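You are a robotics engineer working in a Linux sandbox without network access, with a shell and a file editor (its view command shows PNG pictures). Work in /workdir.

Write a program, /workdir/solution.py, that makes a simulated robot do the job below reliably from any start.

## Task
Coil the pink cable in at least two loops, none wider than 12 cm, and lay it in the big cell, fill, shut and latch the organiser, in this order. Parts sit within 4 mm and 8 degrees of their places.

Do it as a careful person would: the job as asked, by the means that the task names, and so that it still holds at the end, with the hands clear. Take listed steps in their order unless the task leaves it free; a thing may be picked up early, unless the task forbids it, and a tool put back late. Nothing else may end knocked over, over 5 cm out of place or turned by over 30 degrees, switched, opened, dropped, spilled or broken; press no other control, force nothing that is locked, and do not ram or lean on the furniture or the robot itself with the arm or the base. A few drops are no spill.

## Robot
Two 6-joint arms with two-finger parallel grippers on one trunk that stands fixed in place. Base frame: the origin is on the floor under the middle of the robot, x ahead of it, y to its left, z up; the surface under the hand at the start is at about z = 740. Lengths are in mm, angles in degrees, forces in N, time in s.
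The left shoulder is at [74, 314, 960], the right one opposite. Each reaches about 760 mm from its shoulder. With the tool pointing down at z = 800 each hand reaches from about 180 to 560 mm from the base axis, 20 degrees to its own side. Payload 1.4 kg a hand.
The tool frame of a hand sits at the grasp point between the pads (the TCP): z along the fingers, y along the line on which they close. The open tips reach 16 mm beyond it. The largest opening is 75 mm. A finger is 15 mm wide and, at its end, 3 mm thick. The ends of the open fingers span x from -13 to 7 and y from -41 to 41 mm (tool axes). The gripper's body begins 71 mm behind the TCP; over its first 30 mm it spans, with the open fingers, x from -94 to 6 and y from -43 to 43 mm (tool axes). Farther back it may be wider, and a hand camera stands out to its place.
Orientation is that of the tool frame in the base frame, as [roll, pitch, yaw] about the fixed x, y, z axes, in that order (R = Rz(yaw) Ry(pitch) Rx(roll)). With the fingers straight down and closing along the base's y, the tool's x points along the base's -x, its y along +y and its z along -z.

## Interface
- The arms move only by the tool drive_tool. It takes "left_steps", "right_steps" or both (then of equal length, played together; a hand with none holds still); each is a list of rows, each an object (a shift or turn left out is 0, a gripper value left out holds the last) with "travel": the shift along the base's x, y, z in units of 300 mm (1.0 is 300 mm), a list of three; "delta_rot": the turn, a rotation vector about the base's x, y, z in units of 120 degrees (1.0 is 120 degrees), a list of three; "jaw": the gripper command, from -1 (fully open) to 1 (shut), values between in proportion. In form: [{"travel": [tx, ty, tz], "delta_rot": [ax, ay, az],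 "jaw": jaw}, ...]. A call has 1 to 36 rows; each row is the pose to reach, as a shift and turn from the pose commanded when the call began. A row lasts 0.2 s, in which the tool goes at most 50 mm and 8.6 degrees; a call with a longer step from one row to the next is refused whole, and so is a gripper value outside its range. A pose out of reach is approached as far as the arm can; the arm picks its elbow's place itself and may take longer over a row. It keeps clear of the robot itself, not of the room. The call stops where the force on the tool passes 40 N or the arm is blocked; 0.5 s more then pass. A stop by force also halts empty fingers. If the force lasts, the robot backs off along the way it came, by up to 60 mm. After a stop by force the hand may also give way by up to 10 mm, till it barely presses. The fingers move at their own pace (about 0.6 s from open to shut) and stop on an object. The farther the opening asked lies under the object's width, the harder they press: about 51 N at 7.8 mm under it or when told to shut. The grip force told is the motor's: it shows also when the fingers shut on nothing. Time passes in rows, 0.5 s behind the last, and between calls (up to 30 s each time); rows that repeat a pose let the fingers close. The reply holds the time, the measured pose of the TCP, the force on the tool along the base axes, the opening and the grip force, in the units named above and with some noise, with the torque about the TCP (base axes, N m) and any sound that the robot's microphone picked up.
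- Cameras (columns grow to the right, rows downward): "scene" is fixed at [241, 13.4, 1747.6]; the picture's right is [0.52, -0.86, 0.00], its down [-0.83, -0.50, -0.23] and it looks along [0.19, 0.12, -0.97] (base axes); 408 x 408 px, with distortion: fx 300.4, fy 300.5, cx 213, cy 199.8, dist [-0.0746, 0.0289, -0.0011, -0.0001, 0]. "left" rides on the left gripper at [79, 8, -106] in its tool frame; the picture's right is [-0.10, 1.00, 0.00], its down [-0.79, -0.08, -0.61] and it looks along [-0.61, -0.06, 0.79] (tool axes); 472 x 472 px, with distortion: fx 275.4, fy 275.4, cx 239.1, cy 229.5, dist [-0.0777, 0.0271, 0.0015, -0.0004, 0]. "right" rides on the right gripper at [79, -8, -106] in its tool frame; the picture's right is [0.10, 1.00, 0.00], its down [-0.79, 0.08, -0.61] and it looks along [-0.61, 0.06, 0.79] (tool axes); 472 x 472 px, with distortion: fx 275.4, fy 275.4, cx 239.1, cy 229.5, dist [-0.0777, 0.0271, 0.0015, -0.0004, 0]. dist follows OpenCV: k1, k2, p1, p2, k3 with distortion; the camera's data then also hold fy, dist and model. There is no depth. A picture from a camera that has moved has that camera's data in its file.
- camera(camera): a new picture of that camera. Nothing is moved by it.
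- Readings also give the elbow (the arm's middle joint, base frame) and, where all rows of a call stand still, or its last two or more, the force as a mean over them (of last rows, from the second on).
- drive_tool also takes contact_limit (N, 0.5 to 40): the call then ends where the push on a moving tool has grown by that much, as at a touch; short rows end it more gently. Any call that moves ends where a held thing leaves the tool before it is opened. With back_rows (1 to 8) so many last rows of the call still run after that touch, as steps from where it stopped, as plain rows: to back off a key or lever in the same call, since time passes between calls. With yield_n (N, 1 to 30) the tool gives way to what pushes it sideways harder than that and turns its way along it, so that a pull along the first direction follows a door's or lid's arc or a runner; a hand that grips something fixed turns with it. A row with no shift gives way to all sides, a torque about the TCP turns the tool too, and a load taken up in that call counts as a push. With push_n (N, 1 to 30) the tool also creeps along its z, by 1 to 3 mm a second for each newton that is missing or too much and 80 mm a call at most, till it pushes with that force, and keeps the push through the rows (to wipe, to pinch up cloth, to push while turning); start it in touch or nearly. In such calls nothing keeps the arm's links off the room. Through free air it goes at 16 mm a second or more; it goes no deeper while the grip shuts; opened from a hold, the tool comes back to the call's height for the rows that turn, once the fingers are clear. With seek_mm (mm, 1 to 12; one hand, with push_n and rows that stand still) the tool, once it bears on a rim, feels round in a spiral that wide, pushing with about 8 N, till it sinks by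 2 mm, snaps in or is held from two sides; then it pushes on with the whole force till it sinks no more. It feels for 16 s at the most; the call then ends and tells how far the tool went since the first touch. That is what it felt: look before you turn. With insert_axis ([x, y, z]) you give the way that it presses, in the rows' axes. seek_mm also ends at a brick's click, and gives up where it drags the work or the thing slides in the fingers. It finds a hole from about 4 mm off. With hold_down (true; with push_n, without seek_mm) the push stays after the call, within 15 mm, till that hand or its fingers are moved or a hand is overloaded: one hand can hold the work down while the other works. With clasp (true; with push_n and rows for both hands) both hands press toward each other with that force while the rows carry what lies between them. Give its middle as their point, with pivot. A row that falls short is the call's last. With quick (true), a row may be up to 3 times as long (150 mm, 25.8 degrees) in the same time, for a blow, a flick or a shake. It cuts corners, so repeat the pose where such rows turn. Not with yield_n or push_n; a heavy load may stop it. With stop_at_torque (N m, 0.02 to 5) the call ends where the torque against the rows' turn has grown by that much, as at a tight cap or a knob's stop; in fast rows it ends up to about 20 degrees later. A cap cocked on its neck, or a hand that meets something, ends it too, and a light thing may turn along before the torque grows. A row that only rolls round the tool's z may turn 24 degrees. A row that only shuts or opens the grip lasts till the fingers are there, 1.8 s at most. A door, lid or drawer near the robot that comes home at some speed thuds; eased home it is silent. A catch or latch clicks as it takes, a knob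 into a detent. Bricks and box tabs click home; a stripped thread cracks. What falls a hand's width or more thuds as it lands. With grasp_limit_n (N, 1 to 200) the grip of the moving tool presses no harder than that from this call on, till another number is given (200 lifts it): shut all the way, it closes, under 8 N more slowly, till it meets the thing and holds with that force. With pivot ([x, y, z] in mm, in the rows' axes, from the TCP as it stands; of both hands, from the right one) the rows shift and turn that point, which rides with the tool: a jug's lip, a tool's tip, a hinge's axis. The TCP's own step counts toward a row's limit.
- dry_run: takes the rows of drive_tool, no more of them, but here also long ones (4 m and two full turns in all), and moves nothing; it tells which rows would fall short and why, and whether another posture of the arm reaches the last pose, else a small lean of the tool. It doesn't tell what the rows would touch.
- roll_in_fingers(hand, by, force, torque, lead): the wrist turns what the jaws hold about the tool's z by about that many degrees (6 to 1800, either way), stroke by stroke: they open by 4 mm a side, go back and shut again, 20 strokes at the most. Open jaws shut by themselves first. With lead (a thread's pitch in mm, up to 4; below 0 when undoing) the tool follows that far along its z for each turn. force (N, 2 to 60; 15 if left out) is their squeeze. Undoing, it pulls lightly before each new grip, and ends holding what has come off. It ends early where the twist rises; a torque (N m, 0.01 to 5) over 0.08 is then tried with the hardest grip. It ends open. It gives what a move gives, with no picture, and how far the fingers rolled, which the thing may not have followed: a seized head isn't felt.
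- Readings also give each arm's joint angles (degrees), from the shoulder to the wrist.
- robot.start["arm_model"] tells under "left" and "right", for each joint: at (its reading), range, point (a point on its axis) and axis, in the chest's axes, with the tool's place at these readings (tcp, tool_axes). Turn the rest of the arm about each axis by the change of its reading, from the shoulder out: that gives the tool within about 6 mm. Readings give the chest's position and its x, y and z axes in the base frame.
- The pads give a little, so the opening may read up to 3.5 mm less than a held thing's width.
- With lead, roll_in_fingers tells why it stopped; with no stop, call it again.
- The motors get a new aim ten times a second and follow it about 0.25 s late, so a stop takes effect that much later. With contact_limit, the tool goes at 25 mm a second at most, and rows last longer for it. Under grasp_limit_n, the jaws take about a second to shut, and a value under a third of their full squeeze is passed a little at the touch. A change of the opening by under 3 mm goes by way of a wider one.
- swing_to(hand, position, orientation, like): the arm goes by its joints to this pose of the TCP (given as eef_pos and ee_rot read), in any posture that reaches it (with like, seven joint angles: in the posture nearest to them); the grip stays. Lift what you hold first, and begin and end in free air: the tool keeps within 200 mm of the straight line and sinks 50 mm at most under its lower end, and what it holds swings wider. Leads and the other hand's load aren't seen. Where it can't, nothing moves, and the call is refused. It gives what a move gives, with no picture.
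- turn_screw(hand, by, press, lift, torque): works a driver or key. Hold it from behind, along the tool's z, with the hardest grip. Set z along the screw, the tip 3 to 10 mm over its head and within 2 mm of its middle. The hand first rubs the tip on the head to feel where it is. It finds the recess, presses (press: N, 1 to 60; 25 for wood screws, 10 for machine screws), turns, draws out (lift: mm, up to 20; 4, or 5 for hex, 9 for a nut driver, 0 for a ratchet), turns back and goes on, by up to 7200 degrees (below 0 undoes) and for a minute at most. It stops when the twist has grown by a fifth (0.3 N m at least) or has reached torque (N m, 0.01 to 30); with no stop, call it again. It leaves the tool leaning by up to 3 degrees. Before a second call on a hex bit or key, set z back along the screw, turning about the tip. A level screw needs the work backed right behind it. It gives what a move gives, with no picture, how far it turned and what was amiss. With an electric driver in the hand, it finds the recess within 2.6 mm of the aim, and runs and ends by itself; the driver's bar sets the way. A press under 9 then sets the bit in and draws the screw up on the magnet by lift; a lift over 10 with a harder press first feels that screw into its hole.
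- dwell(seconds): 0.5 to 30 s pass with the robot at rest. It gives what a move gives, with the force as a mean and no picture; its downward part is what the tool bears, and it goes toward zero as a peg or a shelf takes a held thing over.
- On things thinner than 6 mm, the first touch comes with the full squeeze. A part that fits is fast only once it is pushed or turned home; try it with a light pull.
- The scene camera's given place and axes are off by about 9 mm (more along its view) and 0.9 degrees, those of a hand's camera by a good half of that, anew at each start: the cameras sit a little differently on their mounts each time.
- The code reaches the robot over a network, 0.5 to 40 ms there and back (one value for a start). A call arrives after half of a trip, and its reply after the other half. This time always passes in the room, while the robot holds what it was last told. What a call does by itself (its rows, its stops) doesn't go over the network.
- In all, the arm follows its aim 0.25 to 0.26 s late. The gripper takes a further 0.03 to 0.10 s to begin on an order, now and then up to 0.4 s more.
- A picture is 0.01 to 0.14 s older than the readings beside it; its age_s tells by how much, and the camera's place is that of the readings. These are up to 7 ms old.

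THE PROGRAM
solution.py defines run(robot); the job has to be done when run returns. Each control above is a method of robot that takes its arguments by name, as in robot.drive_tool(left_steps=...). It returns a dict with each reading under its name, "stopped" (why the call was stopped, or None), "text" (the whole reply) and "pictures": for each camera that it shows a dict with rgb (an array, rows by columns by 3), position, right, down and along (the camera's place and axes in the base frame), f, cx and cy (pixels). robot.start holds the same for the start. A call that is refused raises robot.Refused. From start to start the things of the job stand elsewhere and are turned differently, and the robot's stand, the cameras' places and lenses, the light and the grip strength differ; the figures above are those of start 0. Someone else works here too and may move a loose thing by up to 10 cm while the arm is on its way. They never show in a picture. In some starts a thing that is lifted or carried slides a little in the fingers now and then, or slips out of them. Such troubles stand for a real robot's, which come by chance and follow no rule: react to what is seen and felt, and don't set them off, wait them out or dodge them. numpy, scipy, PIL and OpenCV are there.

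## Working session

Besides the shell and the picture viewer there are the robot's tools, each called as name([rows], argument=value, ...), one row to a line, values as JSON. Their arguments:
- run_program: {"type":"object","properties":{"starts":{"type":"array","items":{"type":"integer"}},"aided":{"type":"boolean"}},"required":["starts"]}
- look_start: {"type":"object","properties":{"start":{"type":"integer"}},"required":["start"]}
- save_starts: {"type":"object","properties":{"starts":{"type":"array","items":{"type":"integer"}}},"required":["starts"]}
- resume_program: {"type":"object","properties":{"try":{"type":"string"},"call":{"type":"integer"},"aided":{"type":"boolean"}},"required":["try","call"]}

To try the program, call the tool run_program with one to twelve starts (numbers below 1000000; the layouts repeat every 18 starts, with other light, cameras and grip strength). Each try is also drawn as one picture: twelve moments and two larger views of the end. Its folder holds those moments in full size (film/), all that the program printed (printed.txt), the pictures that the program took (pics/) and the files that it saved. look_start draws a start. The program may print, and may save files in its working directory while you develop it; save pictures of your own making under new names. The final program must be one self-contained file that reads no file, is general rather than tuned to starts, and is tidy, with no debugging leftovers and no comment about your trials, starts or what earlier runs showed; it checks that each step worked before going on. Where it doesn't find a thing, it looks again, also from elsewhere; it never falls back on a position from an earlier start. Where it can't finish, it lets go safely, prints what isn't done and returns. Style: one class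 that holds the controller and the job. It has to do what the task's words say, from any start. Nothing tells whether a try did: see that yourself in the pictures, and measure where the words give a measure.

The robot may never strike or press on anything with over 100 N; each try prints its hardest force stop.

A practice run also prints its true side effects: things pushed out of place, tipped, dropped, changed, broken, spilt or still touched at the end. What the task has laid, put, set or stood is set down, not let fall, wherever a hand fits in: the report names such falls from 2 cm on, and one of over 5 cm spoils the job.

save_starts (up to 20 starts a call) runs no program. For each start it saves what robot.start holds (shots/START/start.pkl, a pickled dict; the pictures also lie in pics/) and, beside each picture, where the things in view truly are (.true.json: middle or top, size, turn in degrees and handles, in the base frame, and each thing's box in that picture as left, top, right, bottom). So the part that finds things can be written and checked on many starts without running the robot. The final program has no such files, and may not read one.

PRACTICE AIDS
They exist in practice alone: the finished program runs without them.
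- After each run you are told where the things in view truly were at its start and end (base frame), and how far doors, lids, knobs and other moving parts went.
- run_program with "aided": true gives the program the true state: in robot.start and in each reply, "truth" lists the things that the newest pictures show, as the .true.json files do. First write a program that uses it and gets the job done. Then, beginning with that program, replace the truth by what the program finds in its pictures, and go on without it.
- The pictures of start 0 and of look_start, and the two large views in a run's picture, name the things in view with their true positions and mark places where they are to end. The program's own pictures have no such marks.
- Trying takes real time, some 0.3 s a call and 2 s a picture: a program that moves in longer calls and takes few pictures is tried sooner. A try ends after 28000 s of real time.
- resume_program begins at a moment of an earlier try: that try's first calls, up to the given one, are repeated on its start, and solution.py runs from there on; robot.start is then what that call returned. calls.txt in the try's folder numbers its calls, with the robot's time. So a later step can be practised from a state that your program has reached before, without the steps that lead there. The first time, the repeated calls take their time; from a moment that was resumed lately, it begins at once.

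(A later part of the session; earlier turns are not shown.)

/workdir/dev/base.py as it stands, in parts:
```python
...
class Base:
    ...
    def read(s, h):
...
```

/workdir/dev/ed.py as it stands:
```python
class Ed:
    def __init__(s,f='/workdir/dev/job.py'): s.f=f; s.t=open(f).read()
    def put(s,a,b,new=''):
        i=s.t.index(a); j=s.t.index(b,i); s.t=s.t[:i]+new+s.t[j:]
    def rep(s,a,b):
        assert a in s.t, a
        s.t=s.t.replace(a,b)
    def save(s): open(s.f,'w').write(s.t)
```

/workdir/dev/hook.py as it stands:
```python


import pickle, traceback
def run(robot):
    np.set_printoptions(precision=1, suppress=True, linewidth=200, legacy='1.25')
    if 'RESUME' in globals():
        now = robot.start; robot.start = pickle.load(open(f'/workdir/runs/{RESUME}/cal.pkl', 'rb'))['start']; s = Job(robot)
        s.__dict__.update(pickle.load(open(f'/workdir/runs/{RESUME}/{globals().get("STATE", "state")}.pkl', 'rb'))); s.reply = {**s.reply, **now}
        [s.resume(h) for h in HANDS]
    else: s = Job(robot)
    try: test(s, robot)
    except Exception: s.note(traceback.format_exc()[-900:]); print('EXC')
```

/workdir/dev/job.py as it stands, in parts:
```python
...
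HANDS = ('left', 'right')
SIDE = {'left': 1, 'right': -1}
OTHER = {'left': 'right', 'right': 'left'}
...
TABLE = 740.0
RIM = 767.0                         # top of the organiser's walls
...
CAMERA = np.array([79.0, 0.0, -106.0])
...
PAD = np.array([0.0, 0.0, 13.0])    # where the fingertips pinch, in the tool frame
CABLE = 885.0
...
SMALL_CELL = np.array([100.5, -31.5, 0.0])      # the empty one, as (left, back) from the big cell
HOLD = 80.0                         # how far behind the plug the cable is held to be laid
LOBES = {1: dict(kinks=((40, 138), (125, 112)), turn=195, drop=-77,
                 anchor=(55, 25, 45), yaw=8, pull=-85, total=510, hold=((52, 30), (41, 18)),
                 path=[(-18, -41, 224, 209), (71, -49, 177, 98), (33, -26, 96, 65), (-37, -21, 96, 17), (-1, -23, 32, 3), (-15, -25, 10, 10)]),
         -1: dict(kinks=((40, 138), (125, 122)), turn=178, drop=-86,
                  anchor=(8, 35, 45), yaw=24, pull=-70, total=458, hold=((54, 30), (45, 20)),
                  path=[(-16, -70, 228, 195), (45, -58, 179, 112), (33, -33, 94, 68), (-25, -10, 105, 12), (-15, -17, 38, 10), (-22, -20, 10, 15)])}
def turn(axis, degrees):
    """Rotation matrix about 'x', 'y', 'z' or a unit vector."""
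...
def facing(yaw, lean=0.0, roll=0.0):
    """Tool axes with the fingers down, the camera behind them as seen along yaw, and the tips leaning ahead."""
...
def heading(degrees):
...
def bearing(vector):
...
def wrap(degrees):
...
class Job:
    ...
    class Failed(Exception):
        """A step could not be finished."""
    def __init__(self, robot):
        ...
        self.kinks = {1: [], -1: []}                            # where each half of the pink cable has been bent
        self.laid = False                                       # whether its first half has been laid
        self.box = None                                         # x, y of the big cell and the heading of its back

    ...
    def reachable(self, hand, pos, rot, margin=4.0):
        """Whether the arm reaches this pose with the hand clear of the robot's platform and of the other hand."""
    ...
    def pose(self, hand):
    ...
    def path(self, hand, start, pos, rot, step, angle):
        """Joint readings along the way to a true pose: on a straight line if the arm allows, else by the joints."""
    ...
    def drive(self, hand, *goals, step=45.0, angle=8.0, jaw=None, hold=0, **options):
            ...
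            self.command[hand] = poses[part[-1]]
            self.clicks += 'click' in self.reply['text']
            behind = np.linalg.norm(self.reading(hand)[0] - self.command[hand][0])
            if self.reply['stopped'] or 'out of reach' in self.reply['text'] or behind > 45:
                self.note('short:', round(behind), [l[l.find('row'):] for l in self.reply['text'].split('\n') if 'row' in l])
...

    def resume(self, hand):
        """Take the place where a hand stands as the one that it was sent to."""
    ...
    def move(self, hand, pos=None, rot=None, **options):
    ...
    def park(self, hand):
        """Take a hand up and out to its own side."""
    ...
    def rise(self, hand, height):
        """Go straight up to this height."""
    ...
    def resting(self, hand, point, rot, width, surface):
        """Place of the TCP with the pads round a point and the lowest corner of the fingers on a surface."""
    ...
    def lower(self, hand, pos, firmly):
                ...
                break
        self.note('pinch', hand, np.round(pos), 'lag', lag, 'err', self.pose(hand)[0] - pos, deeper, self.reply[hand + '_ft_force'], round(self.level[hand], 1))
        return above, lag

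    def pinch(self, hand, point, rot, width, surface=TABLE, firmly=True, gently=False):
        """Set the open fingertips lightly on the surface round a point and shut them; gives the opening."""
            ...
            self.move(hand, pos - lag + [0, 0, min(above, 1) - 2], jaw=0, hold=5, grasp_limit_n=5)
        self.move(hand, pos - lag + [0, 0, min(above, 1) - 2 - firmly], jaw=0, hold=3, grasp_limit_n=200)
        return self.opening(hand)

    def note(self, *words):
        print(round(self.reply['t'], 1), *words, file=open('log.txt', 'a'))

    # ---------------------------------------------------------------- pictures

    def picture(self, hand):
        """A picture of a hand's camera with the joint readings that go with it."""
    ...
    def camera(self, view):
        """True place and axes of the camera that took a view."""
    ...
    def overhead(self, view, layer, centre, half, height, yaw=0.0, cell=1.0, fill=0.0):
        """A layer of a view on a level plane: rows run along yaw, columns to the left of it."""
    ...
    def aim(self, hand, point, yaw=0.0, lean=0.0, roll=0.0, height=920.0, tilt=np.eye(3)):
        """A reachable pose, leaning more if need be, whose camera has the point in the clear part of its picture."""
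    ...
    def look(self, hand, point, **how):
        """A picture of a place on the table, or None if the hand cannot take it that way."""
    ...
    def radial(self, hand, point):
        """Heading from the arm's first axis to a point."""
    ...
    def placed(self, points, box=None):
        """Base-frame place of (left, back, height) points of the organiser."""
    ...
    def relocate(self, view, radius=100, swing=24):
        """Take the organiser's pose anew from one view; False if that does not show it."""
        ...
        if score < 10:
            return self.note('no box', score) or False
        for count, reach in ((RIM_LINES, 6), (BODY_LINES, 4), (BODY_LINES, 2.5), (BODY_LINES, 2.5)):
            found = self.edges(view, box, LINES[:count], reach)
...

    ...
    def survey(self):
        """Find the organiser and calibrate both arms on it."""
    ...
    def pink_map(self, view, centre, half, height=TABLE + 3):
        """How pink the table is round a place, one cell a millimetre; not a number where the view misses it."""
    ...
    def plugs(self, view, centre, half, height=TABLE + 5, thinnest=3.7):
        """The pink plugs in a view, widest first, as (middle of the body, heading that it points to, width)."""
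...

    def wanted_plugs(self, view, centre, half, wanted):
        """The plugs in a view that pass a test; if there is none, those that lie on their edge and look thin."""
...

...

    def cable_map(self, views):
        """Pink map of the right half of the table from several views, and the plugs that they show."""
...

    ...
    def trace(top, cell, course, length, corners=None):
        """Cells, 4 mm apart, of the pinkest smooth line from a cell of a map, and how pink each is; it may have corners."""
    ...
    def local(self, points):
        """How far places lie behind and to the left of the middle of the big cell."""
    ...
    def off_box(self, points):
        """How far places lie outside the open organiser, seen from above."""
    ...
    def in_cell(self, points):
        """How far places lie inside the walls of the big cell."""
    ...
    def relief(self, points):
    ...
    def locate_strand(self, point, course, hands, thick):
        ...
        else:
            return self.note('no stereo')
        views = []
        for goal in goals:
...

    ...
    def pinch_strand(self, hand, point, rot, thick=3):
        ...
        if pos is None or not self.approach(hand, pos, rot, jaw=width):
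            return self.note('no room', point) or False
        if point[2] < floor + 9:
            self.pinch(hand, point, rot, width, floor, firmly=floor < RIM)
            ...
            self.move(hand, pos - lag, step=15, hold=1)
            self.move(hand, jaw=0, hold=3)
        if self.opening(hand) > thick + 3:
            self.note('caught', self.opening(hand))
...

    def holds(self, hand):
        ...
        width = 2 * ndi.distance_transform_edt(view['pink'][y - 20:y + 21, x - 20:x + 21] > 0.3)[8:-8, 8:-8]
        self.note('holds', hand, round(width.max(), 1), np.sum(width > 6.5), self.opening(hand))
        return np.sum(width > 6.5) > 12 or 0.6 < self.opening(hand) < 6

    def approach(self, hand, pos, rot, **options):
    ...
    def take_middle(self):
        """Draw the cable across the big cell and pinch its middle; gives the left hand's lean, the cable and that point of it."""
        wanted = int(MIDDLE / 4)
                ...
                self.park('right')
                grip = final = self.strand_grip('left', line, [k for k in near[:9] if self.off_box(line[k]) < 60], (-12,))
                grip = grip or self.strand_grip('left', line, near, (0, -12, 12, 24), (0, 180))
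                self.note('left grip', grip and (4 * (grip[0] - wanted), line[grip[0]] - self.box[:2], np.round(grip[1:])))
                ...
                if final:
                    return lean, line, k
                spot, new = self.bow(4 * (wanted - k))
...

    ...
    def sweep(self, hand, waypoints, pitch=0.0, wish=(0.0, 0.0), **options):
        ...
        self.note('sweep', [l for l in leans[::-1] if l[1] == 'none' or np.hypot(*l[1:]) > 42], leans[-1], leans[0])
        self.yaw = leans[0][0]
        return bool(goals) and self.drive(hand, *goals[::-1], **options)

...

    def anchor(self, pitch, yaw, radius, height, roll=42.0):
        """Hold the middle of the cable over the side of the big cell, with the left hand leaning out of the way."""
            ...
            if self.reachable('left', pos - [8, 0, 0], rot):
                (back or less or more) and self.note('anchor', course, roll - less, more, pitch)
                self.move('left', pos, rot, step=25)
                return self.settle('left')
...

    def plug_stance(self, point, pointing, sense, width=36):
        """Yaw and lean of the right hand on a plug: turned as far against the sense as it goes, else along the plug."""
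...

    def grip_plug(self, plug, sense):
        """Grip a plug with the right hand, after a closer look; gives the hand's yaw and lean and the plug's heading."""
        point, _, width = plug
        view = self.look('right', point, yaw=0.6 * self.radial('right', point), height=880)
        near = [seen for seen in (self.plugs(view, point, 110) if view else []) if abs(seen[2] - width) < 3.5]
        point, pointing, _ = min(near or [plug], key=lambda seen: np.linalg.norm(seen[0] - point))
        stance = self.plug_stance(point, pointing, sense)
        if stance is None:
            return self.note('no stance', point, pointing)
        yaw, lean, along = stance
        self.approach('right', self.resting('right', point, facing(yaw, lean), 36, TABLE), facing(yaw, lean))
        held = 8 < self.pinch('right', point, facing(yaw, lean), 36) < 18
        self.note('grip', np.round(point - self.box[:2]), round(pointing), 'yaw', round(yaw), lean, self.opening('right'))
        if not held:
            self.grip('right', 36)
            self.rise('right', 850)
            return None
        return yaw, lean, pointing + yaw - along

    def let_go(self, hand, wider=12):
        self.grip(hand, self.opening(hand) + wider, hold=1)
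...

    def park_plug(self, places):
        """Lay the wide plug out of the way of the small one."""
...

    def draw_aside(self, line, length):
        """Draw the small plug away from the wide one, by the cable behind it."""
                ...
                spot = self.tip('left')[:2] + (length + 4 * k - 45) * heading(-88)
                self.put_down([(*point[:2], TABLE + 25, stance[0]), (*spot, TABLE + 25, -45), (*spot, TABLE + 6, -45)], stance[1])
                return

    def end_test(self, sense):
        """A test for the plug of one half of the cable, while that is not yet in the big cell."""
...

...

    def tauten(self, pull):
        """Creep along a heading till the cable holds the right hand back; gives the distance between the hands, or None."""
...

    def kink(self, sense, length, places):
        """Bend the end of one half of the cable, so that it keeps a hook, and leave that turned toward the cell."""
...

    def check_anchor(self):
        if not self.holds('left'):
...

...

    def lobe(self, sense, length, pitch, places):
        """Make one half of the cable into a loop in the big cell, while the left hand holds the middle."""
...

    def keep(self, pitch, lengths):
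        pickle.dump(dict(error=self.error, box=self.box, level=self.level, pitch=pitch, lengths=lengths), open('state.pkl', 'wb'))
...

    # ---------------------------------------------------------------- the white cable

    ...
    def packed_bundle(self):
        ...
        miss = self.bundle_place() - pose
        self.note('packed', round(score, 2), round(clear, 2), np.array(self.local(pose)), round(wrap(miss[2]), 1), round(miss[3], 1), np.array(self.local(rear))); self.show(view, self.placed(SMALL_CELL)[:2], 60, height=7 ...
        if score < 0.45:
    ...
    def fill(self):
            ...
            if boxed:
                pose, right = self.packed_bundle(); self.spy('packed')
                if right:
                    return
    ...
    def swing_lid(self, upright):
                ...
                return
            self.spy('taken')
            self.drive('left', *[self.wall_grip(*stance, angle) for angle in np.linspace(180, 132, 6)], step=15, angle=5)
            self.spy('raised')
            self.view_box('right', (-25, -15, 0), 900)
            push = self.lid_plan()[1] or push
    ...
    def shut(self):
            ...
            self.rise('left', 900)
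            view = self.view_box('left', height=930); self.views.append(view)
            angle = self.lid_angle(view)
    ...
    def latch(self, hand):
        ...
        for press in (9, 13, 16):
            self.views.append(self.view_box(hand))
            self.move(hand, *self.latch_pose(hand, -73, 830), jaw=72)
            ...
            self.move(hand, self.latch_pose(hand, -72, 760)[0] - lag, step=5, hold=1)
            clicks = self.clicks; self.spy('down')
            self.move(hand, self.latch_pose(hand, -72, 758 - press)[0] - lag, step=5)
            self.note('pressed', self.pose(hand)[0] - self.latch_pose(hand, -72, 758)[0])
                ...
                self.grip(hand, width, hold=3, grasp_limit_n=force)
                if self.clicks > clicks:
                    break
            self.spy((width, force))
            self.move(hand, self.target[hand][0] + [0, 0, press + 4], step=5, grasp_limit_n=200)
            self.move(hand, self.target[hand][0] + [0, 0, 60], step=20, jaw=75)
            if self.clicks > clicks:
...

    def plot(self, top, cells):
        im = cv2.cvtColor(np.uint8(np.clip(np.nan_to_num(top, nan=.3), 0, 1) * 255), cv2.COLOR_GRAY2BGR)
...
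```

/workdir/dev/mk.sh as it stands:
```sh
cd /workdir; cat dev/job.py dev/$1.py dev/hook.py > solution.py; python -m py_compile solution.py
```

View /workdir/v/a.png

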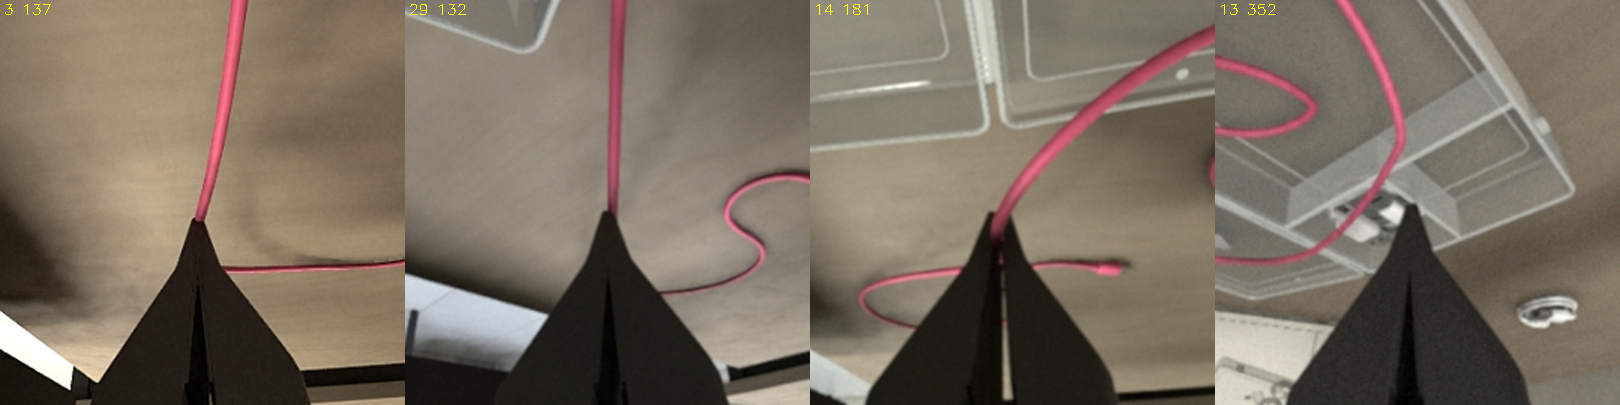

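```bash
cd /workdir && cp dev/job.py dev/job_068.py && cat > v/e3.py <<'Q'
import sys; sys.path.insert(0,'dev')
from ed import Ed
e=Ed()
# ---- debugging helpers move to the hook
i=e.t.index('    def plot(self'); helpers=e.t[i:]; e.t=e.t[:i].rstrip()+'\n'
e.put('    def note(self','    # ---------------------------------------------------------------- pictures')
e.put('    def keep(self','    # ---------------------------------------------------------------- the white')
open('dev/hook.py','w').write('''

import pickle, traceback, os
VARIANT = int(os.getcwd().split('start')[-1]) if 'start' in os.getcwd() else 0
class Debug(Job):
    def note(self, *words):
        print(round(self.reply['t'], 1), *words, file=open('log.txt', 'a'))

    def keep(self, name='state', **more):
        pickle.dump(dict(error=self.error, box=self.box, level=self.level, ends=self.ends, kinks=self.kinks, start={k: v for k, v in self.robot.start.items() if k != 'pictures'}, **more), open(name + '.pkl', 'wb'))
        self.note(name.upper(), more)

    def save(self, view, name):
        self.show(view, self.box[:2], 110, height=RIM + 3 + self.lift)
        cv2.imwrite(name + '.png', np.uint8(np.clip(1.3 * self.overhead(view, view['rgb'][..., ::-1].copy(), self.box[:2], 85, 748 + self.lift, self.box[2], 0.5), 0, 255))[::-1, ::-1])

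'''+helpers+'''

def run(robot):
    np.set_printoptions(precision=1, suppress=True, linewidth=200, legacy='1.25')
    if 'RESUME' in globals():
        now = robot.start; robot.start = pickle.load(open(f'/workdir/runs/{RESUME}/cal.pkl', 'rb'))['start']; s = Debug(robot)
        s.__dict__.update(pickle.load(open(f'/workdir/runs/{RESUME}/{globals().get("STATE", "state")}.pkl', 'rb'))); s.reply = {**s.reply, **now}
        [s.resume(h) for h in HANDS]
    else: s = Debug(robot)
    try: test(s, robot)
    except Exception: s.note(traceback.format_exc()[-900:]); print('EXC')
''')
e.rep("            return self.note('no box', score) or False","            self.note('no box', score)\n            return False")
e.rep("            return self.note('no stereo')","            self.note('no stereo')\n            return None")
e.rep("            return self.note('no room', point) or False","            self.note('no room', point)\n            return False")
e.rep("                (back or less or more) and self.note('anchor', course, roll - less, more, pitch)\n","")
e.rep("np.array(self.local(rear))); self.show(view, self.placed(SMALL_CELL)[:2], 60, height=760)","np.array(self.local(rear)))")
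e.rep("self.packed_bundle(); self.spy('packed')","self.packed_bundle()\n                self.spy('packed')")
for tag in ('handed','pushed','low','out'): e.rep(f"; self.spy('{tag}')","")
e.rep("            self.spy('taken')\n",""); e.rep("            self.spy('raised')\n","")
e.rep("; self.views.append(view)","")
e.rep("        self.note('pinch', hand, np.round(pos), 'lag', lag, 'err', self.pose(hand)[0] - pos, deeper, self.reply[hand + '_ft_force'], round(self.level[hand], 1))\n","")
e.rep("            self.clicks += 'click' in self.reply['text']\n","            self.clicks += 'click' in self.reply['text']\n            self.heard()\n")
open('dev/hook.py','a').write('''Debug.heard = lambda s: [s.note('SOUND', l[-90:]) for l in s.reply['text'].split('\\n') if any(w in l for w in ('click', 'thud', 'crack'))]
''')
# ---- constants
e.rep("HOLD = 80.0 ","PITCH = -12                         # how the left hand leans as it takes the middle of the cable\nPLUG_WIDTH = {1: 11.0, -1: 16.5}    # of the half that is laid round to the left, and of the other\nHOLD = 80.0 ")
e.rep("turn=195, drop=-77,","drop=-77, aside=-15,"); e.rep("turn=178, drop=-86,","drop=-85, aside=32,")
e.rep("        self.laid = False                                       # whether its first half has been laid\n","        self.ends = {}                                          # where the plug of each half is thought to be\n")
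# ---- lighter squeeze when leaning
e.rep("""        self.move(hand, pos - lag + [0, 0, min(above, 1) - 2 - firmly], jaw=0, hold=3, grasp_limit_n=200)
""","""        shut = 0 if gently or rot[2, 2] < -0.94 else 1.3        # leaning tips would crush a cable into their corner
        self.move(hand, pos - lag + [0, 0, min(above, 1) - 2 - firmly], jaw=shut, hold=3, grasp_limit_n=200)
""")
e.rep("            self.move(hand, jaw=0, hold=3)\n","            self.move(hand, jaw=0 if rot[2, 2] < -0.94 else 1.3, hold=3)\n")
e.rep("        return np.sum(width > 6.5) > 12 or 0.6 < self.opening(hand) < 6","        return np.sum(width > 6.5) > 12 or 0.6 < self.opening(hand) < 6 and self.reply[hand + '_grip_force'] > 4")
e.rep("np.sum(width > 6.5), self.opening(hand))","np.sum(width > 6.5), self.opening(hand), self.reply[hand + '_grip_force'])")
# ---- plug identity
e.put("    def wanted_plugs(","    def cable_map(",'''    def own_plug(self, view, centre, half, sense, height=TABLE + 5):
        """The plug of one half of the cable in a view, told by its width and by where it was last; or None."""
        def doubt(plug, side):
            return min(np.linalg.norm(plug[0] - self.ends[side]), 150) / 55 + abs(plug[2] - PLUG_WIDTH[side]) / 2.5
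        for thinnest, reach in ((3.7, np.inf), (2.6, 80)) if view else ():         # on its edge a plug looks thin
            own = [plug for plug in self.plugs(view, centre, half, height, thinnest)
                   if doubt(plug, sense) < doubt(plug, -sense) and np.linalg.norm(plug[0] - self.ends[sense]) < reach]
            if own:
                plug = min(own, key=lambda plug: doubt(plug, sense))
                self.note('own', sense, np.round(plug[0] - self.box[:2]), round(plug[2], 1), round(doubt(plug, sense), 1), round(doubt(plug, -sense), 1))
                self.ends[sense] = plug[0]
                return plug
        return None

    def find_plug(self, sense):
        """The plug of one half of the cable, looked for first where it was last; or None."""
        last = self.ends[sense]
        places = [last + place for place in ([0, 0], [-50, -60], [50, -100])]
        for place in places + [self.box[:2] + place for place in ([70, -300], [130, -180], [0, -380], [150, -400], [60, -50])]:
            view = self.look('right', place, yaw=0.6 * self.radial('right', place), lean=10, height=950)
            plug = self.own_plug(view, place, 220, sense)
            if plug:
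                return plug
        return None

''')
e.rep("gives the left hand's lean, the cable and that point of it.","gives the cable and the index of that point.")
e.rep("< 60], (-12,))\n","< 60], (PITCH,))\n                grip = grip or self.strand_grip('left', line, near[:40], (0, -12, 12), (0, 180))\n")
e.rep("return lean, line, k","return line, k")
e.put("    def anchor(","    def plug_stance(",'''    def anchor(self, yaw, radius, height, roll=42.0):
        """Hold the middle of the cable over the side of the big cell, the left hand leaning out of the way; False if it cannot."""
        options = product((0, 6, 12, 20, 30), (0, 8, 16), (0, -8, -16, 8, -26))
        for back, less, more in sorted(options, key=lambda option: 1.5 * option[0] + option[1] + abs(option[2]) / 2):
            course = yaw - back * np.sign(yaw - 10)
            rot = turn(np.r_[heading(course), 0], less - roll) @ facing(course, PITCH + more)
            pos = np.r_[self.box[:2] + radius * heading(course + 90), TABLE + height] - rot @ PAD
            if self.reachable('left', pos - [8, 0, 0], rot):
                self.move('left', pos, rot, step=25)
                self.settle('left')
                return True
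        self.note('no anchor', yaw, radius, height)
        return False

''')
e.put("    def grip_plug(","    def let_go(",'''    def grip_plug(self, plug, sense):
        """Grip a plug with the right hand, after a closer look; gives the hand's yaw and lean and the plug's heading."""
        point, _, width = plug
        view = self.look('right', point, yaw=0.6 * self.radial('right', point), height=880)
        near = [seen for seen in (self.plugs(view, point, 110) if view else []) if abs(seen[2] - width) < 3.5]
        point, pointing, _ = min(near or [plug], key=lambda seen: np.linalg.norm(seen[0] - point))
        raised = self.off_box(point) < 25
        point = self.locate_strand(point, pointing, ['right'], int(width)) if raised else np.r_[point, TABLE + 4]
        stance = point is not None and self.plug_stance(point, pointing, sense, 38)
        self.note('grip', point, round(pointing), stance)
        if not stance or not self.pinch_strand('right', point, facing(*stance[:2]), 14):
            return None
        if self.opening('right') < 5:
            self.let_go('right', 30)
            return None
        return *stance[:2], pointing + stance[0] - stance[2]

''')
e.put("    def park_plug(","    def draw_aside(",'''    def park_plug(self):
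        """Lay the wide plug out of the way of the small one."""
        for attempt in range(3):
            plug = self.find_plug(-1)
            grip = plug and self.grip_plug(plug, 0)
            if grip:
                spot = self.ends[-1] = self.parking()
                self.sweep('right', [(*self.tip('right')[:2], 800, grip[0]), (*spot, 800, -85), (*spot, TABLE + 7, -85)], grip[1])
                self.let_go('right')
                return

''')
e.rep("(*spot, TABLE + 6, -45)], stance[1])\n","(*spot, TABLE + 6, -45)], stance[1])\n                self.ends[1] = spot + [40, -70]\n")
e.put("    def end_test(","    def tauten(",'''    def straighten(self, sense, length):
        """Draw one half of the cable out by its plug or, where that cannot be gripped, by a strand."""
        plug = self.find_plug(sense)
        grip = plug and self.grip_plug(plug, -sense)
        self.note('straighten', grip)
        if not grip:
            self.pull_clear(sense)
            return
        (yaw, lean, pointing), pull, kinks = grip, LOBES[sense]['pull'], len(self.kinks[sense])
        spot = self.ends[sense] = self.tip('left')[:2] + (length - 50 - 45 * kinks) * heading(pull)
        goal, height = yaw - sense * (wrap(sense * (pointing - pull) - 80 * kinks - 20) + 70), 70
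        if self.in_cell(plug[0]) > -30:
            goal, height = yaw - sense * 200, 170
        self.put_down([(*plug[0], TABLE + height, yaw), (*spot, TABLE + 60, goal), (*spot, TABLE + 7, goal)], lean)

    def pull_clear(self, sense):
        """Draw one half of the cable a little away from the organiser, by the free strand nearest to its plug."""
        centre = (self.ends[sense] + self.placed([-130, 0, 0])[:2]) / 2
        view = self.look('right', centre, yaw=0.6 * self.radial('right', centre), height=930)
        cells = np.argwhere(np.nan_to_num(self.pink_map(view, centre, 150)) > 0.35) + centre - 150 if view else np.zeros((0, 2))
        for point in sorted(cells[self.off_box(cells) > 25], key=lambda cell: np.linalg.norm(cell - self.ends[sense]))[:600:20]:
            near = cells[np.linalg.norm(cells - point, axis=1) < 19]
            point = near.mean(0)
            axes = np.linalg.svd(near - point)[2]
            stance = len(near) > 80 and np.abs((near - point) @ axes[1]).max() < 7 and self.plug_stance(point, bearing(axes[0]), sense, 27)
            if stance:
                point = self.locate_strand(point, bearing(axes[0]), ['right'], 3)
                if point is not None and self.pinch_strand('right', point, facing(*stance[:2])):
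                    shift, (yaw, lean, _) = np.r_[70 * heading(self.box[2] - 90)], stance
                    self.put_down([(*point[:2], TABLE + 70, yaw), (*(point[:2] + shift), TABLE + 60, yaw), (*(point[:2] + shift), TABLE + 6, yaw)], lean)
                    self.ends[sense] = self.ends[sense] + shift
                self.note('pull clear', point)
                return

    def tail(self, sense):
        """The last stretch of one half of the cable, as points 4 mm apart from its plug on, with all the pink near it."""
        plug = self.find_plug(sense)
        if plug is None or self.in_cell(plug[0]) > 0:
            return None
        centre = plug[0] - 35 * heading(plug[1])
        yaw = 0.6 * self.radial('right', centre)
        view = self.look('right', centre - 45 * heading(yaw), yaw=yaw, height=915)
        plug = self.own_plug(view, centre, 130, sense)
        if plug is None:
            return None
        point, pointing, _ = plug
        top = self.pink_map(view, centre, 180, TABLE + 2)
        cells, pink = self.trace(top, point - 12 * heading(pointing) - centre + 180, pointing + 180, 170, [0] + self.kinks[sense])
        self.show(view, centre, 180, cells)
        return cells + centre - 180, pink, np.argwhere(np.nan_to_num(top) > 0.3) + centre - 180

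    def grip_tail(self, sense, along):
        """Pinch the bare cable about this far behind a plug; gives the stretch ahead, the hand's yaw and lean and the cable's heading."""
        found = self.tail(sense)
        if found is None:
            self.note('no tail')
            return None
        line, pink, cells = found
        for k in sorted(range(max(int(along / 4) - 4, 3), int(along / 4) + 4), key=lambda k: abs(4 * k + 4 - along)):
            course = bearing(line[k - 2] - line[k + 2])
            offsets = cells - line[k]
            beside = np.abs(offsets @ heading(course + 90))[np.abs(offsets @ heading(course)) < 13]
            width = min(30.0, 2 * beside[beside > 8].min(initial=99) - 10)
            clear = width > 15 and self.off_box(line[k]) > 12 and pink[k] > 0.38 and np.mean(pink[:k + 3] > 0.25) > 0.85
            stance = clear and self.plug_stance(line[k], course, sense, width)
            if stance:
                break
        else:
            self.note('no tail grip', along, line[k] - self.box[:2], round(width), np.mean(pink[:k + 3] > 0.25))
            return None
        yaw, lean, parallel = stance
        rot = facing(yaw, lean)
        self.approach('right', self.resting('right', line[k], rot, width, TABLE), rot)
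        opening = self.pinch('right', line[k], rot, width)
        self.note('tail', 4 * k + 4, np.round(line[k] - self.box[:2]), round(course), 'yaw', round(yaw), lean, round(width), opening, 'bend', round(sense * wrap(bearing(line[0] - line[6]) - bearing(line[14] - line[24]))))
        if opening > 5.5:
            self.let_go('right')
            return None
        end = line[0] + (31 - 4 * sense) * heading(bearing(line[0] - line[2]))
        return (np.vstack([end, line[:k]]) - line[k]) @ turn('z', parallel - yaw)[:2, :2], yaw, lean, course + yaw - parallel

    def put_down(self, way, lean):
        """Carry the cable along a way that ends on the table, and leave it there."""
        self.sweep('right', way, lean)
        self.sink('right', TABLE + 6)
        self.let_go('right', 16)

    def turn_round(self, sense, length, grip, yaw):
        """Lay the held end down turned toward the cell, for a new grip from the other side, its hook clear of the organiser."""
        ahead, straight, lean, course = grip
        plan, tip = LOBES[sense], self.tip('right')[:2]
        self.anchor(plan['anchor'][0], plan['aside'], plan['anchor'][2])
        for reach in np.arange(0.62 * length, length - 36, 4):
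            at = self.tip('left')[:2] + reach * heading(plan['drop'])
            turned = min(sense * (self.radial('right', at) + 85 - plan['drop']) % 360, 120 + 0.75 * (length - reach))
            hooks = np.array([at + ahead @ turn('z', course - plan['drop'] - sense * less)[:2, :2] for less in np.linspace(turned - 60, turned, 7)])
            if self.off_box(hooks).min() > 16:
                break
        goal = straight + wrap(plan['drop'] - course + sense * turned - (yaw - straight) - 90 * sense) + 90 * sense + yaw - straight
        self.note('turn round', round(length), round(reach), round(turned), round(self.off_box(hooks).min()), round(yaw), round(goal))
        self.put_down([(*tip, TABLE + 30, yaw), (*(at + [10 * sense, -8]), TABLE + 50, goal - 15 * sense), (*at, TABLE + 6, goal)], lean)
        self.ends[sense] = hooks[2, 0]

''')
e.put("    def kink(","    def check_anchor(",'''    def kink(self, sense, length):
        """Bend the end of one half of the cable, so that it keeps a hook, and leave that turned toward the cell."""
        plan, pull = LOBES[sense], LOBES[sense]['pull']
        for kink in plan['kinks'][len(self.kinks[sense]):]:
            for attempt in range(6):
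                grip = self.grip_tail(sense, kink[0])
                if not grip:
                    if attempt % 2:
                        self.straighten(sense, length)
                    continue
                (ahead, yaw, lean, course), held = grip, self.tip('left')[:2]
                straight, along = yaw + wrap(pull - course), 4 * len(ahead)
                spot = self.ends[sense] = held + (length - along - 25) * heading(pull)
                self.sweep('right', [(*self.tip('right')[:2], TABLE + 12, yaw), (*spot, TABLE + 12, straight + 15 * sense)], lean)
                reach = self.tauten(pull)
                self.note('taut', reach and round(reach + along), round(length))
                if reach:
                    break
                self.put_down([(*spot, TABLE + 8, straight)], lean)
                self.check_anchor()
            else:
                raise self.Failed('the end of the pink cable could not be gripped')
            spot, length, bent = held + (reach - 10) * heading(pull), reach + along - 5, straight + sense * kink[1]
            self.sweep('right', [(*(spot + 10 * heading(pull)), TABLE + 12, straight + 40 * sense), (*spot, TABLE + 12, bent)], lean)
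            self.kinks[sense].append(along + 5)
            spot = self.ends[sense] = spot - 35 * heading(pull) + 10 * heading(pull + 90 * sense)
            if kink == plan['kinks'][-1]:
                self.sweep('right', [(*spot, TABLE + 20, bent)], lean)
                self.turn_round(sense, length - along, grip, bent)
            else:
                self.put_down([(*spot, TABLE + 8, bent - 10 * sense)], lean)

''')
e.put("    def lobe(","    # ---------------------------------------------------------------- the white",'''    def lay(self, sense, grip, turned):
        """Raise the held end high, turn it round and lower it into the big cell, so that its half forms a loop."""
        (ahead, yaw, lean, _), plan = grip, LOBES[sense]
        way = np.array([(x * sense, y, TABLE + z, yaw + sense * max(0, plan['total'] - short - turned)) for x, y, z, short in plan['path']])
        way[:, :2] = self.box[:2] + way[:, :2] @ turn('z', -plan['yaw'])[:2, :2]
        self.sweep('right', [(*self.tip('right')[:2], TABLE + 50, yaw), way[0]], lean, (0, -15))
        if not self.holds('right'):
            self.let_go('right')
            return False
        self.anchor(plan['yaw'], *plan['hold'][0])
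        swing = sense * min(sense * (way[-1, 3] - yaw), sense * (self.radial('right', self.box) - yaw) + 126)
        hook = ahead @ turn('z', -swing)[:2, :2]
        way[-3:, :2] += np.outer((0.5, 1, 1), self.hook_shift(way[-1, :2], hook))
        self.sweep('right', way, lean, (0, -15))
        self.anchor(plan['yaw'], *plan['hold'][1])
        self.sink('right', TABLE + 10)
        self.ends[sense] = way[-1, :2] + 0.6 * hook[0]
        self.let_go('right')
        return True

    def lobe(self, sense, length):
        """Make one half of the cable into a loop in the big cell, while the left hand holds the middle."""
        plan = LOBES[sense]
        self.anchor(*plan['anchor'])
        self.kink(sense, length)
        self.view_cell()
        for stroke in range(10):
            grip = self.grip_tail(sense, HOLD)
            if not grip:
                if stroke % 2:
                    self.straighten(sense, length)
                continue
            ahead, yaw, _, course = grip
            turned = 250 + wrap(sense * (course - plan['yaw'] - 90 - 90 * sense) - 250)
            room = sense * (self.radial('right', self.box) - yaw) + 120
            self.note('stroke', sense, 'turned', round(turned), 'can', round(turned + room))
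            if turned + room < plan['total'] - 45:
                self.turn_round(sense, length - 4 * len(ahead) - 20, grip, yaw)
            elif self.lay(sense, grip, turned):
                if self.lies_inside(sense):
                    return
                self.note('REDO')
                self.check_anchor()
                self.anchor(*plan['anchor'])
                self.straighten(sense, length)
        raise self.Failed('the pink cable could not be laid in a loop')

    def view_cell(self, hand='right'):
        """Look down on the big cell, as straight as a hand can, and take the organiser's pose anew."""
        goals = [self.aim(hand, self.box[:2], yaw=self.box[2] - SIDE[hand] * aside, lean=lean, height=height)
                 for aside, lean, height in product((0, 25, -25, -50, 50), (-14, -8), (920, 895))]
        goals = sorted(filter(None, goals), key=lambda goal: np.linalg.norm((goal[0] + goal[1] @ CAMERA - self.box)[:2]) // 25)
        for goal in goals[:5:2]:
            self.move(hand, *goal, jaw=75, hold=1)
            view = self.picture(hand)
            if self.relocate(view):
                return view
        raise self.Failed('the organiser was not found again')

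    def inside(self, view, places):
        """How far inside the big cell's walls something may be that shows at these places on the level of their top."""
        eye = self.camera(view)[0]
        return np.maximum(self.in_cell(places), self.in_cell(eye[:2] + (places - eye[:2]) * (eye[2] - TABLE - 4) / (eye[2] - RIM)))

    def overhang(self, view, plug):
        """How far a plug sticks out over the big cell's walls."""
        point, pointing, width = plug
        return -self.inside(view, point + np.arange(-9, 1.3 * width + 1)[:, None] * heading(pointing)).min()

    def outline(self, view):
        """Points on the outline of all the pink in and round the big cell, on the level of the top of its walls."""
        mask = ndi.binary_opening(np.nan_to_num(self.pink_map(view, self.box[:2], 140, RIM + 3 + self.lift)) > 0.33)
        return np.argwhere(mask & ~ndi.binary_erosion(mask)) + self.box[:2] - 140

    def lies_inside(self, sense):
        """Whether a half that has been laid is in the big cell, but for what can be tucked in at the end."""
        for attempt in range(3):
            view = self.view_cell()
            self.save(view, 'cellB' if sense > 0 else 'cellA')
            plug = self.own_plug(view, self.box[:2], 140, sense, RIM + 3 + self.lift)
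            self.note('laid', plug and round(self.overhang(view, plug), 1), np.sum(self.inside(view, self.outline(view)) < -5))
            if sense < 0:
                return np.sum(self.inside(view, self.outline(view)) < -5) < 260
            if plug is None:
                plug = self.find_plug(sense)
                return plug is None or self.in_cell(plug[0]) > -30
            if not -0.5 < self.overhang(view, plug) < 55 or attempt == 2:
                return self.overhang(view, plug) < 15
            self.tuck(*plug)

    def spill(self, view):
        """Place, heading and thickness of a piece of the pink cable that lies on or over the big cell's walls, or None."""
        for plug in self.plugs(view, self.box[:2], 140, RIM + 3 + self.lift):
            if self.overhang(view, plug) > -0.5:
                return plug
        cells = self.outline(view)
        self.note('spill', view['hand'], np.sort(self.inside(view, cells))[[0, 8, 30]], np.round(self.local(self.camera(view)[0])))
        if np.sum(self.inside(view, cells) < 0) < 9:
            return None
        near = cells[np.linalg.norm(cells - cells[self.inside(view, cells).argmin()], axis=1) < 18]
        axis = np.linalg.svd(near - near.mean(0), full_matrices=False)[2][0]
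        return near.mean(0), bearing(axis * np.sign(axis @ (near.mean(0) - self.box[:2]))), 7

    def tuck(self, point, pointing, thick):
        """Put a piece that sticks out back into the big cell, a plug with a turn along its loop."""
        thick, sense = int(thick), 1 if thick < 14 else -1
        point = self.locate_strand(point, pointing, ['right'], thick)
        stance = point is not None and self.plug_stance(point, pointing, sense, 28 + thick)
        self.note('tuck', point, round(pointing), thick, stance)
        if not stance or not self.pinch_strand('right', point, facing(*stance[:2]), thick + 4):
            return
        yaw, lean, _ = stance
        side, plug = bearing(point[:2] - self.box[:2]), self.opening('right') > 5
        swing = sense * np.clip(60 + wrap(sense * (side - pointing) + 65), 0, 140) if plug else 0.0
        spot = self.box[:2] + 30 * heading(side + 20 * sense * plug)
        self.note('swing', self.opening('right'), round(swing))
        self.sweep('right', [(*point[:2], max(point[2], RIM) + 10, yaw), (*spot, RIM + 12, yaw + 1.15 * swing),
                             (*spot, TABLE + 12, yaw + swing)], lean, step=20)
        self.sink('right', TABLE + 11)
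        self.let_go('right', 10)

    def wind(self):
        """Hold the middle of the pink cable over the big cell and lay each half round in it."""
        line, middle = self.take_middle()
        lengths, self.ends = {-1: 4.0 * middle, 1: CABLE - 30 - 4 * middle}, {-1: line[0], 1: line[-1]}
        self.draw_aside(line, lengths[1])
        self.park('right')
        if not self.anchor(*LOBES[1]['anchor']):
            raise self.Failed('the left hand cannot hold the cable over the big cell')
        self.park_plug()
        self.keep(lengths=lengths)
        for sense in (1, -1):
            self.lobe(sense, lengths[sense])
        self.park('right')
        self.anchor(24, 44, 30, 12)
        self.anchor(24, 46, 12, 12)
        self.anchor(24, (46, 30, 16)[VARIANT % 3], 12, 12)
        self.let_go('left')
        self.park('left')

    def coil(self):
        """Coil the pink cable in the big cell."""
        self.wind()
        for attempt in range(7):
            for hand in HANDS[::-1]:
                self.park(OTHER[hand])
                view = self.view_cell(hand)
                self.save(view, 'cell' if hand == 'right' else 'cellL')
                spill = self.spill(view)
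                if spill:
                    self.park('left')
                    self.tuck(*spill)
                    break
            else:
                return
        raise self.Failed('the pink cable does not lie coiled in the big cell')

    def release(self):
        """Set down what the hands hold, and take them away."""
        for hand in HANDS[::-1]:
            if self.opening(hand) < 20:
                tip = self.tip(hand)
                self.rise(hand, self.target[hand][0][2] - max(0, tip[2] - self.relief(tip) - 18))
                self.let_go(hand)
            self.park(hand)

''')
e.rep("        self.yaw = leans[0][0]\n","")
e.rep("            self.views.append(self.view_box(hand))","            self.view_box(hand)")
e.rep("clicks = self.clicks; self.spy('down')","clicks = self.clicks\n            self.spy('down')")
e.rep("""            self.spy((width, force))
""","""            self.spy((width, force))
            home = self.clicks > clicks
""")
e.rep("            if self.clicks > clicks:\n                return\n","            if home:\n                return\n")
e.save()
Q
python v/e3.py && cat > dev/t_f.py <<'Q'

def test(s, robot):
    s.survey()
    s.keep('cal')
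    s.make_room()
    s.coil()
    s.keep('coiled')
    s.fill(); s.shut()
    s.latch('left'); s.latch('right')
    s.park('right'); s.show(s.view_box('left'), s.placed([33, 0, 0])[:2], 130, height=770); s.park('left'); s.note('DONE')
Q
sh dev/mk.sh t_f && python -m pyflakes solution.py 2>&1 | head; grep -n "places\|pitch" dev/job.py | sed -n 1,60p | cut -c1-140
```

```text
python3.13: No module named pyflakes
645:        places = [last + place for place in ([0, 0], [-50, -60], [50, -100])]
646:        for place in places + [self.box[:2] + place for place in ([70, -300], [130, -180], [0, -380], [150, -400], [60, -50])]:
692:        for places in ([(near, -30), (far, -60), (far, -290), (near, -270)], [(near, -470), (far, -470)]):
693:            for x, y in places:
715:        """How far places lie behind and to the left of the middle of the big cell."""
719:        """How far places lie outside the open organiser, seen from above."""
724:        """How far places lie inside the walls of the big cell."""
729:        """The likely height of cable that lies over these places."""
733:        """Height of the table and the open organiser under these places, its walls taken thick."""
893:    def sweep(self, hand, waypoints, pitch=0.0, wish=(0.0, 0.0), **options):
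905:                found = self.posture(hand, np.array(point), turned, pitch, 0.7 * lean + 0.3 * np.array(wish), choices)
916:    def posture(self, hand, point, yaw, pitch, wish, choices=60):
919:            rot = spin([-lean[1], lean[0], 0]) @ facing(yaw, pitch)
1226:    def inside(self, view, places):
1227:        """How far inside the big cell's walls something may be that shows at these places on the level of their top."""
1229:        return np.maximum(self.in_cell(places), self.in_cell(eye[:2] + (places - eye[:2]) * (eye[2] - TABLE - 4) / (eye[2] - RIM)))
1356:        places = centre + 2.0 * np.stack(np.mgrid[:len(top) - 30, :len(top) - 30], -1) - 2 * (half // 2)
1357:        back, left = self.local(places)
1358:        weight = np.where(self.off_box(places) > 0, 1, 0.8) * (ndi.minimum_filter(top, 25)[15:-15, 15:-15] > 0)
1367:                best = score.max(), np.r_[places.reshape(-1, 2)[score.argmax()], yaw, 0]
1373:        places = [self.box[:2] + place for place in ([50, 270], [160, 230], [0, 350], [150, 360], [0, 150], [100, 0])]
1374:        for place in last + places:
1532:        """Radius and lean with which the left hand can hold the lid at these angles and places, or None."""
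```

```bash
cd /workdir && python - <<'Q'
import sys; sys.path.insert(0,'dev')
from ed import Ed
e=Ed()
e.rep("        ahead, straight, lean, course = grip\n        plan, tip","        ahead, gripped, lean, course = grip\n        plan, tip")
e.rep("goal = straight + wrap(plan['drop'] - course + sense * turned - (yaw - straight) - 90 * sense) + 90 * sense + yaw - straight","goal = yaw + 90 * sense + wrap(plan['drop'] + sense * (turned - 90) - (course + yaw - gripped))")
e.save()
Q
cat > dev/names.py <<'Q'
import ast,builtins,sys,symtable
src=open(sys.argv[1]).read(); top=symtable.symtable(src,'x','exec'); known={s.get_name() for s in top.get_symbols() if s.is_assigned() or s.is_imported() or s.is_namespace()}|set(dir(builtins))
def walk(t):
    for s in t.get_symbols():
        if s.is_global() and s.is_referenced() and s.get_name() not in known: print('undefined',t.get_name(),s.get_name())
        if t.get_type()=='function' and s.is_local() and not s.is_referenced() and not s.is_free() and s.get_name() not in ('_','attempt','self','.0') and not any(s.get_name() in c.get_identifiers() for c in t.get_children()): print('unused',t.get_name(),s.get_name())
    for c in t.get_children(): walk(c)
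walk(top)
tree=ast.parse(src); defs={n.name for n in ast.walk(tree) if isinstance(n,(ast.FunctionDef,ast.ClassDef))}
attrs=[n for n in ast.walk(tree) if isinstance(n,ast.Attribute) and isinstance(n.value,ast.Name) and n.value.id in('self','s')]
stored={n.attr for n in attrs if isinstance(n.ctx,ast.Store)}
print('no attr',{n.attr for n in attrs}-defs-stored)
used={n.attr for n in attrs}|{n.id for n in ast.walk(tree) if isinstance(n,ast.Name) and isinstance(n.ctx,ast.Load)}
print('unused defs',(defs|known-set(dir(builtins)))-used)
Q
sh dev/mk.sh t_f; python dev/names.py solution.py
```

```text
unused drive grip
unused edges across
unused calibrate count
unused calibrate hand
unused own_plug reach
unused find_plug last
unused clears_box width
unused locate_strand side
unused locate_strand aside
unused settle rot
unused turn_round ahead
unused lay turned
unused test robot
undefined run RESUME
no attr {'__dict__', 'heard'}
unused defs {'__init__', 'raw', 'release', 'run', 'snap'}
```

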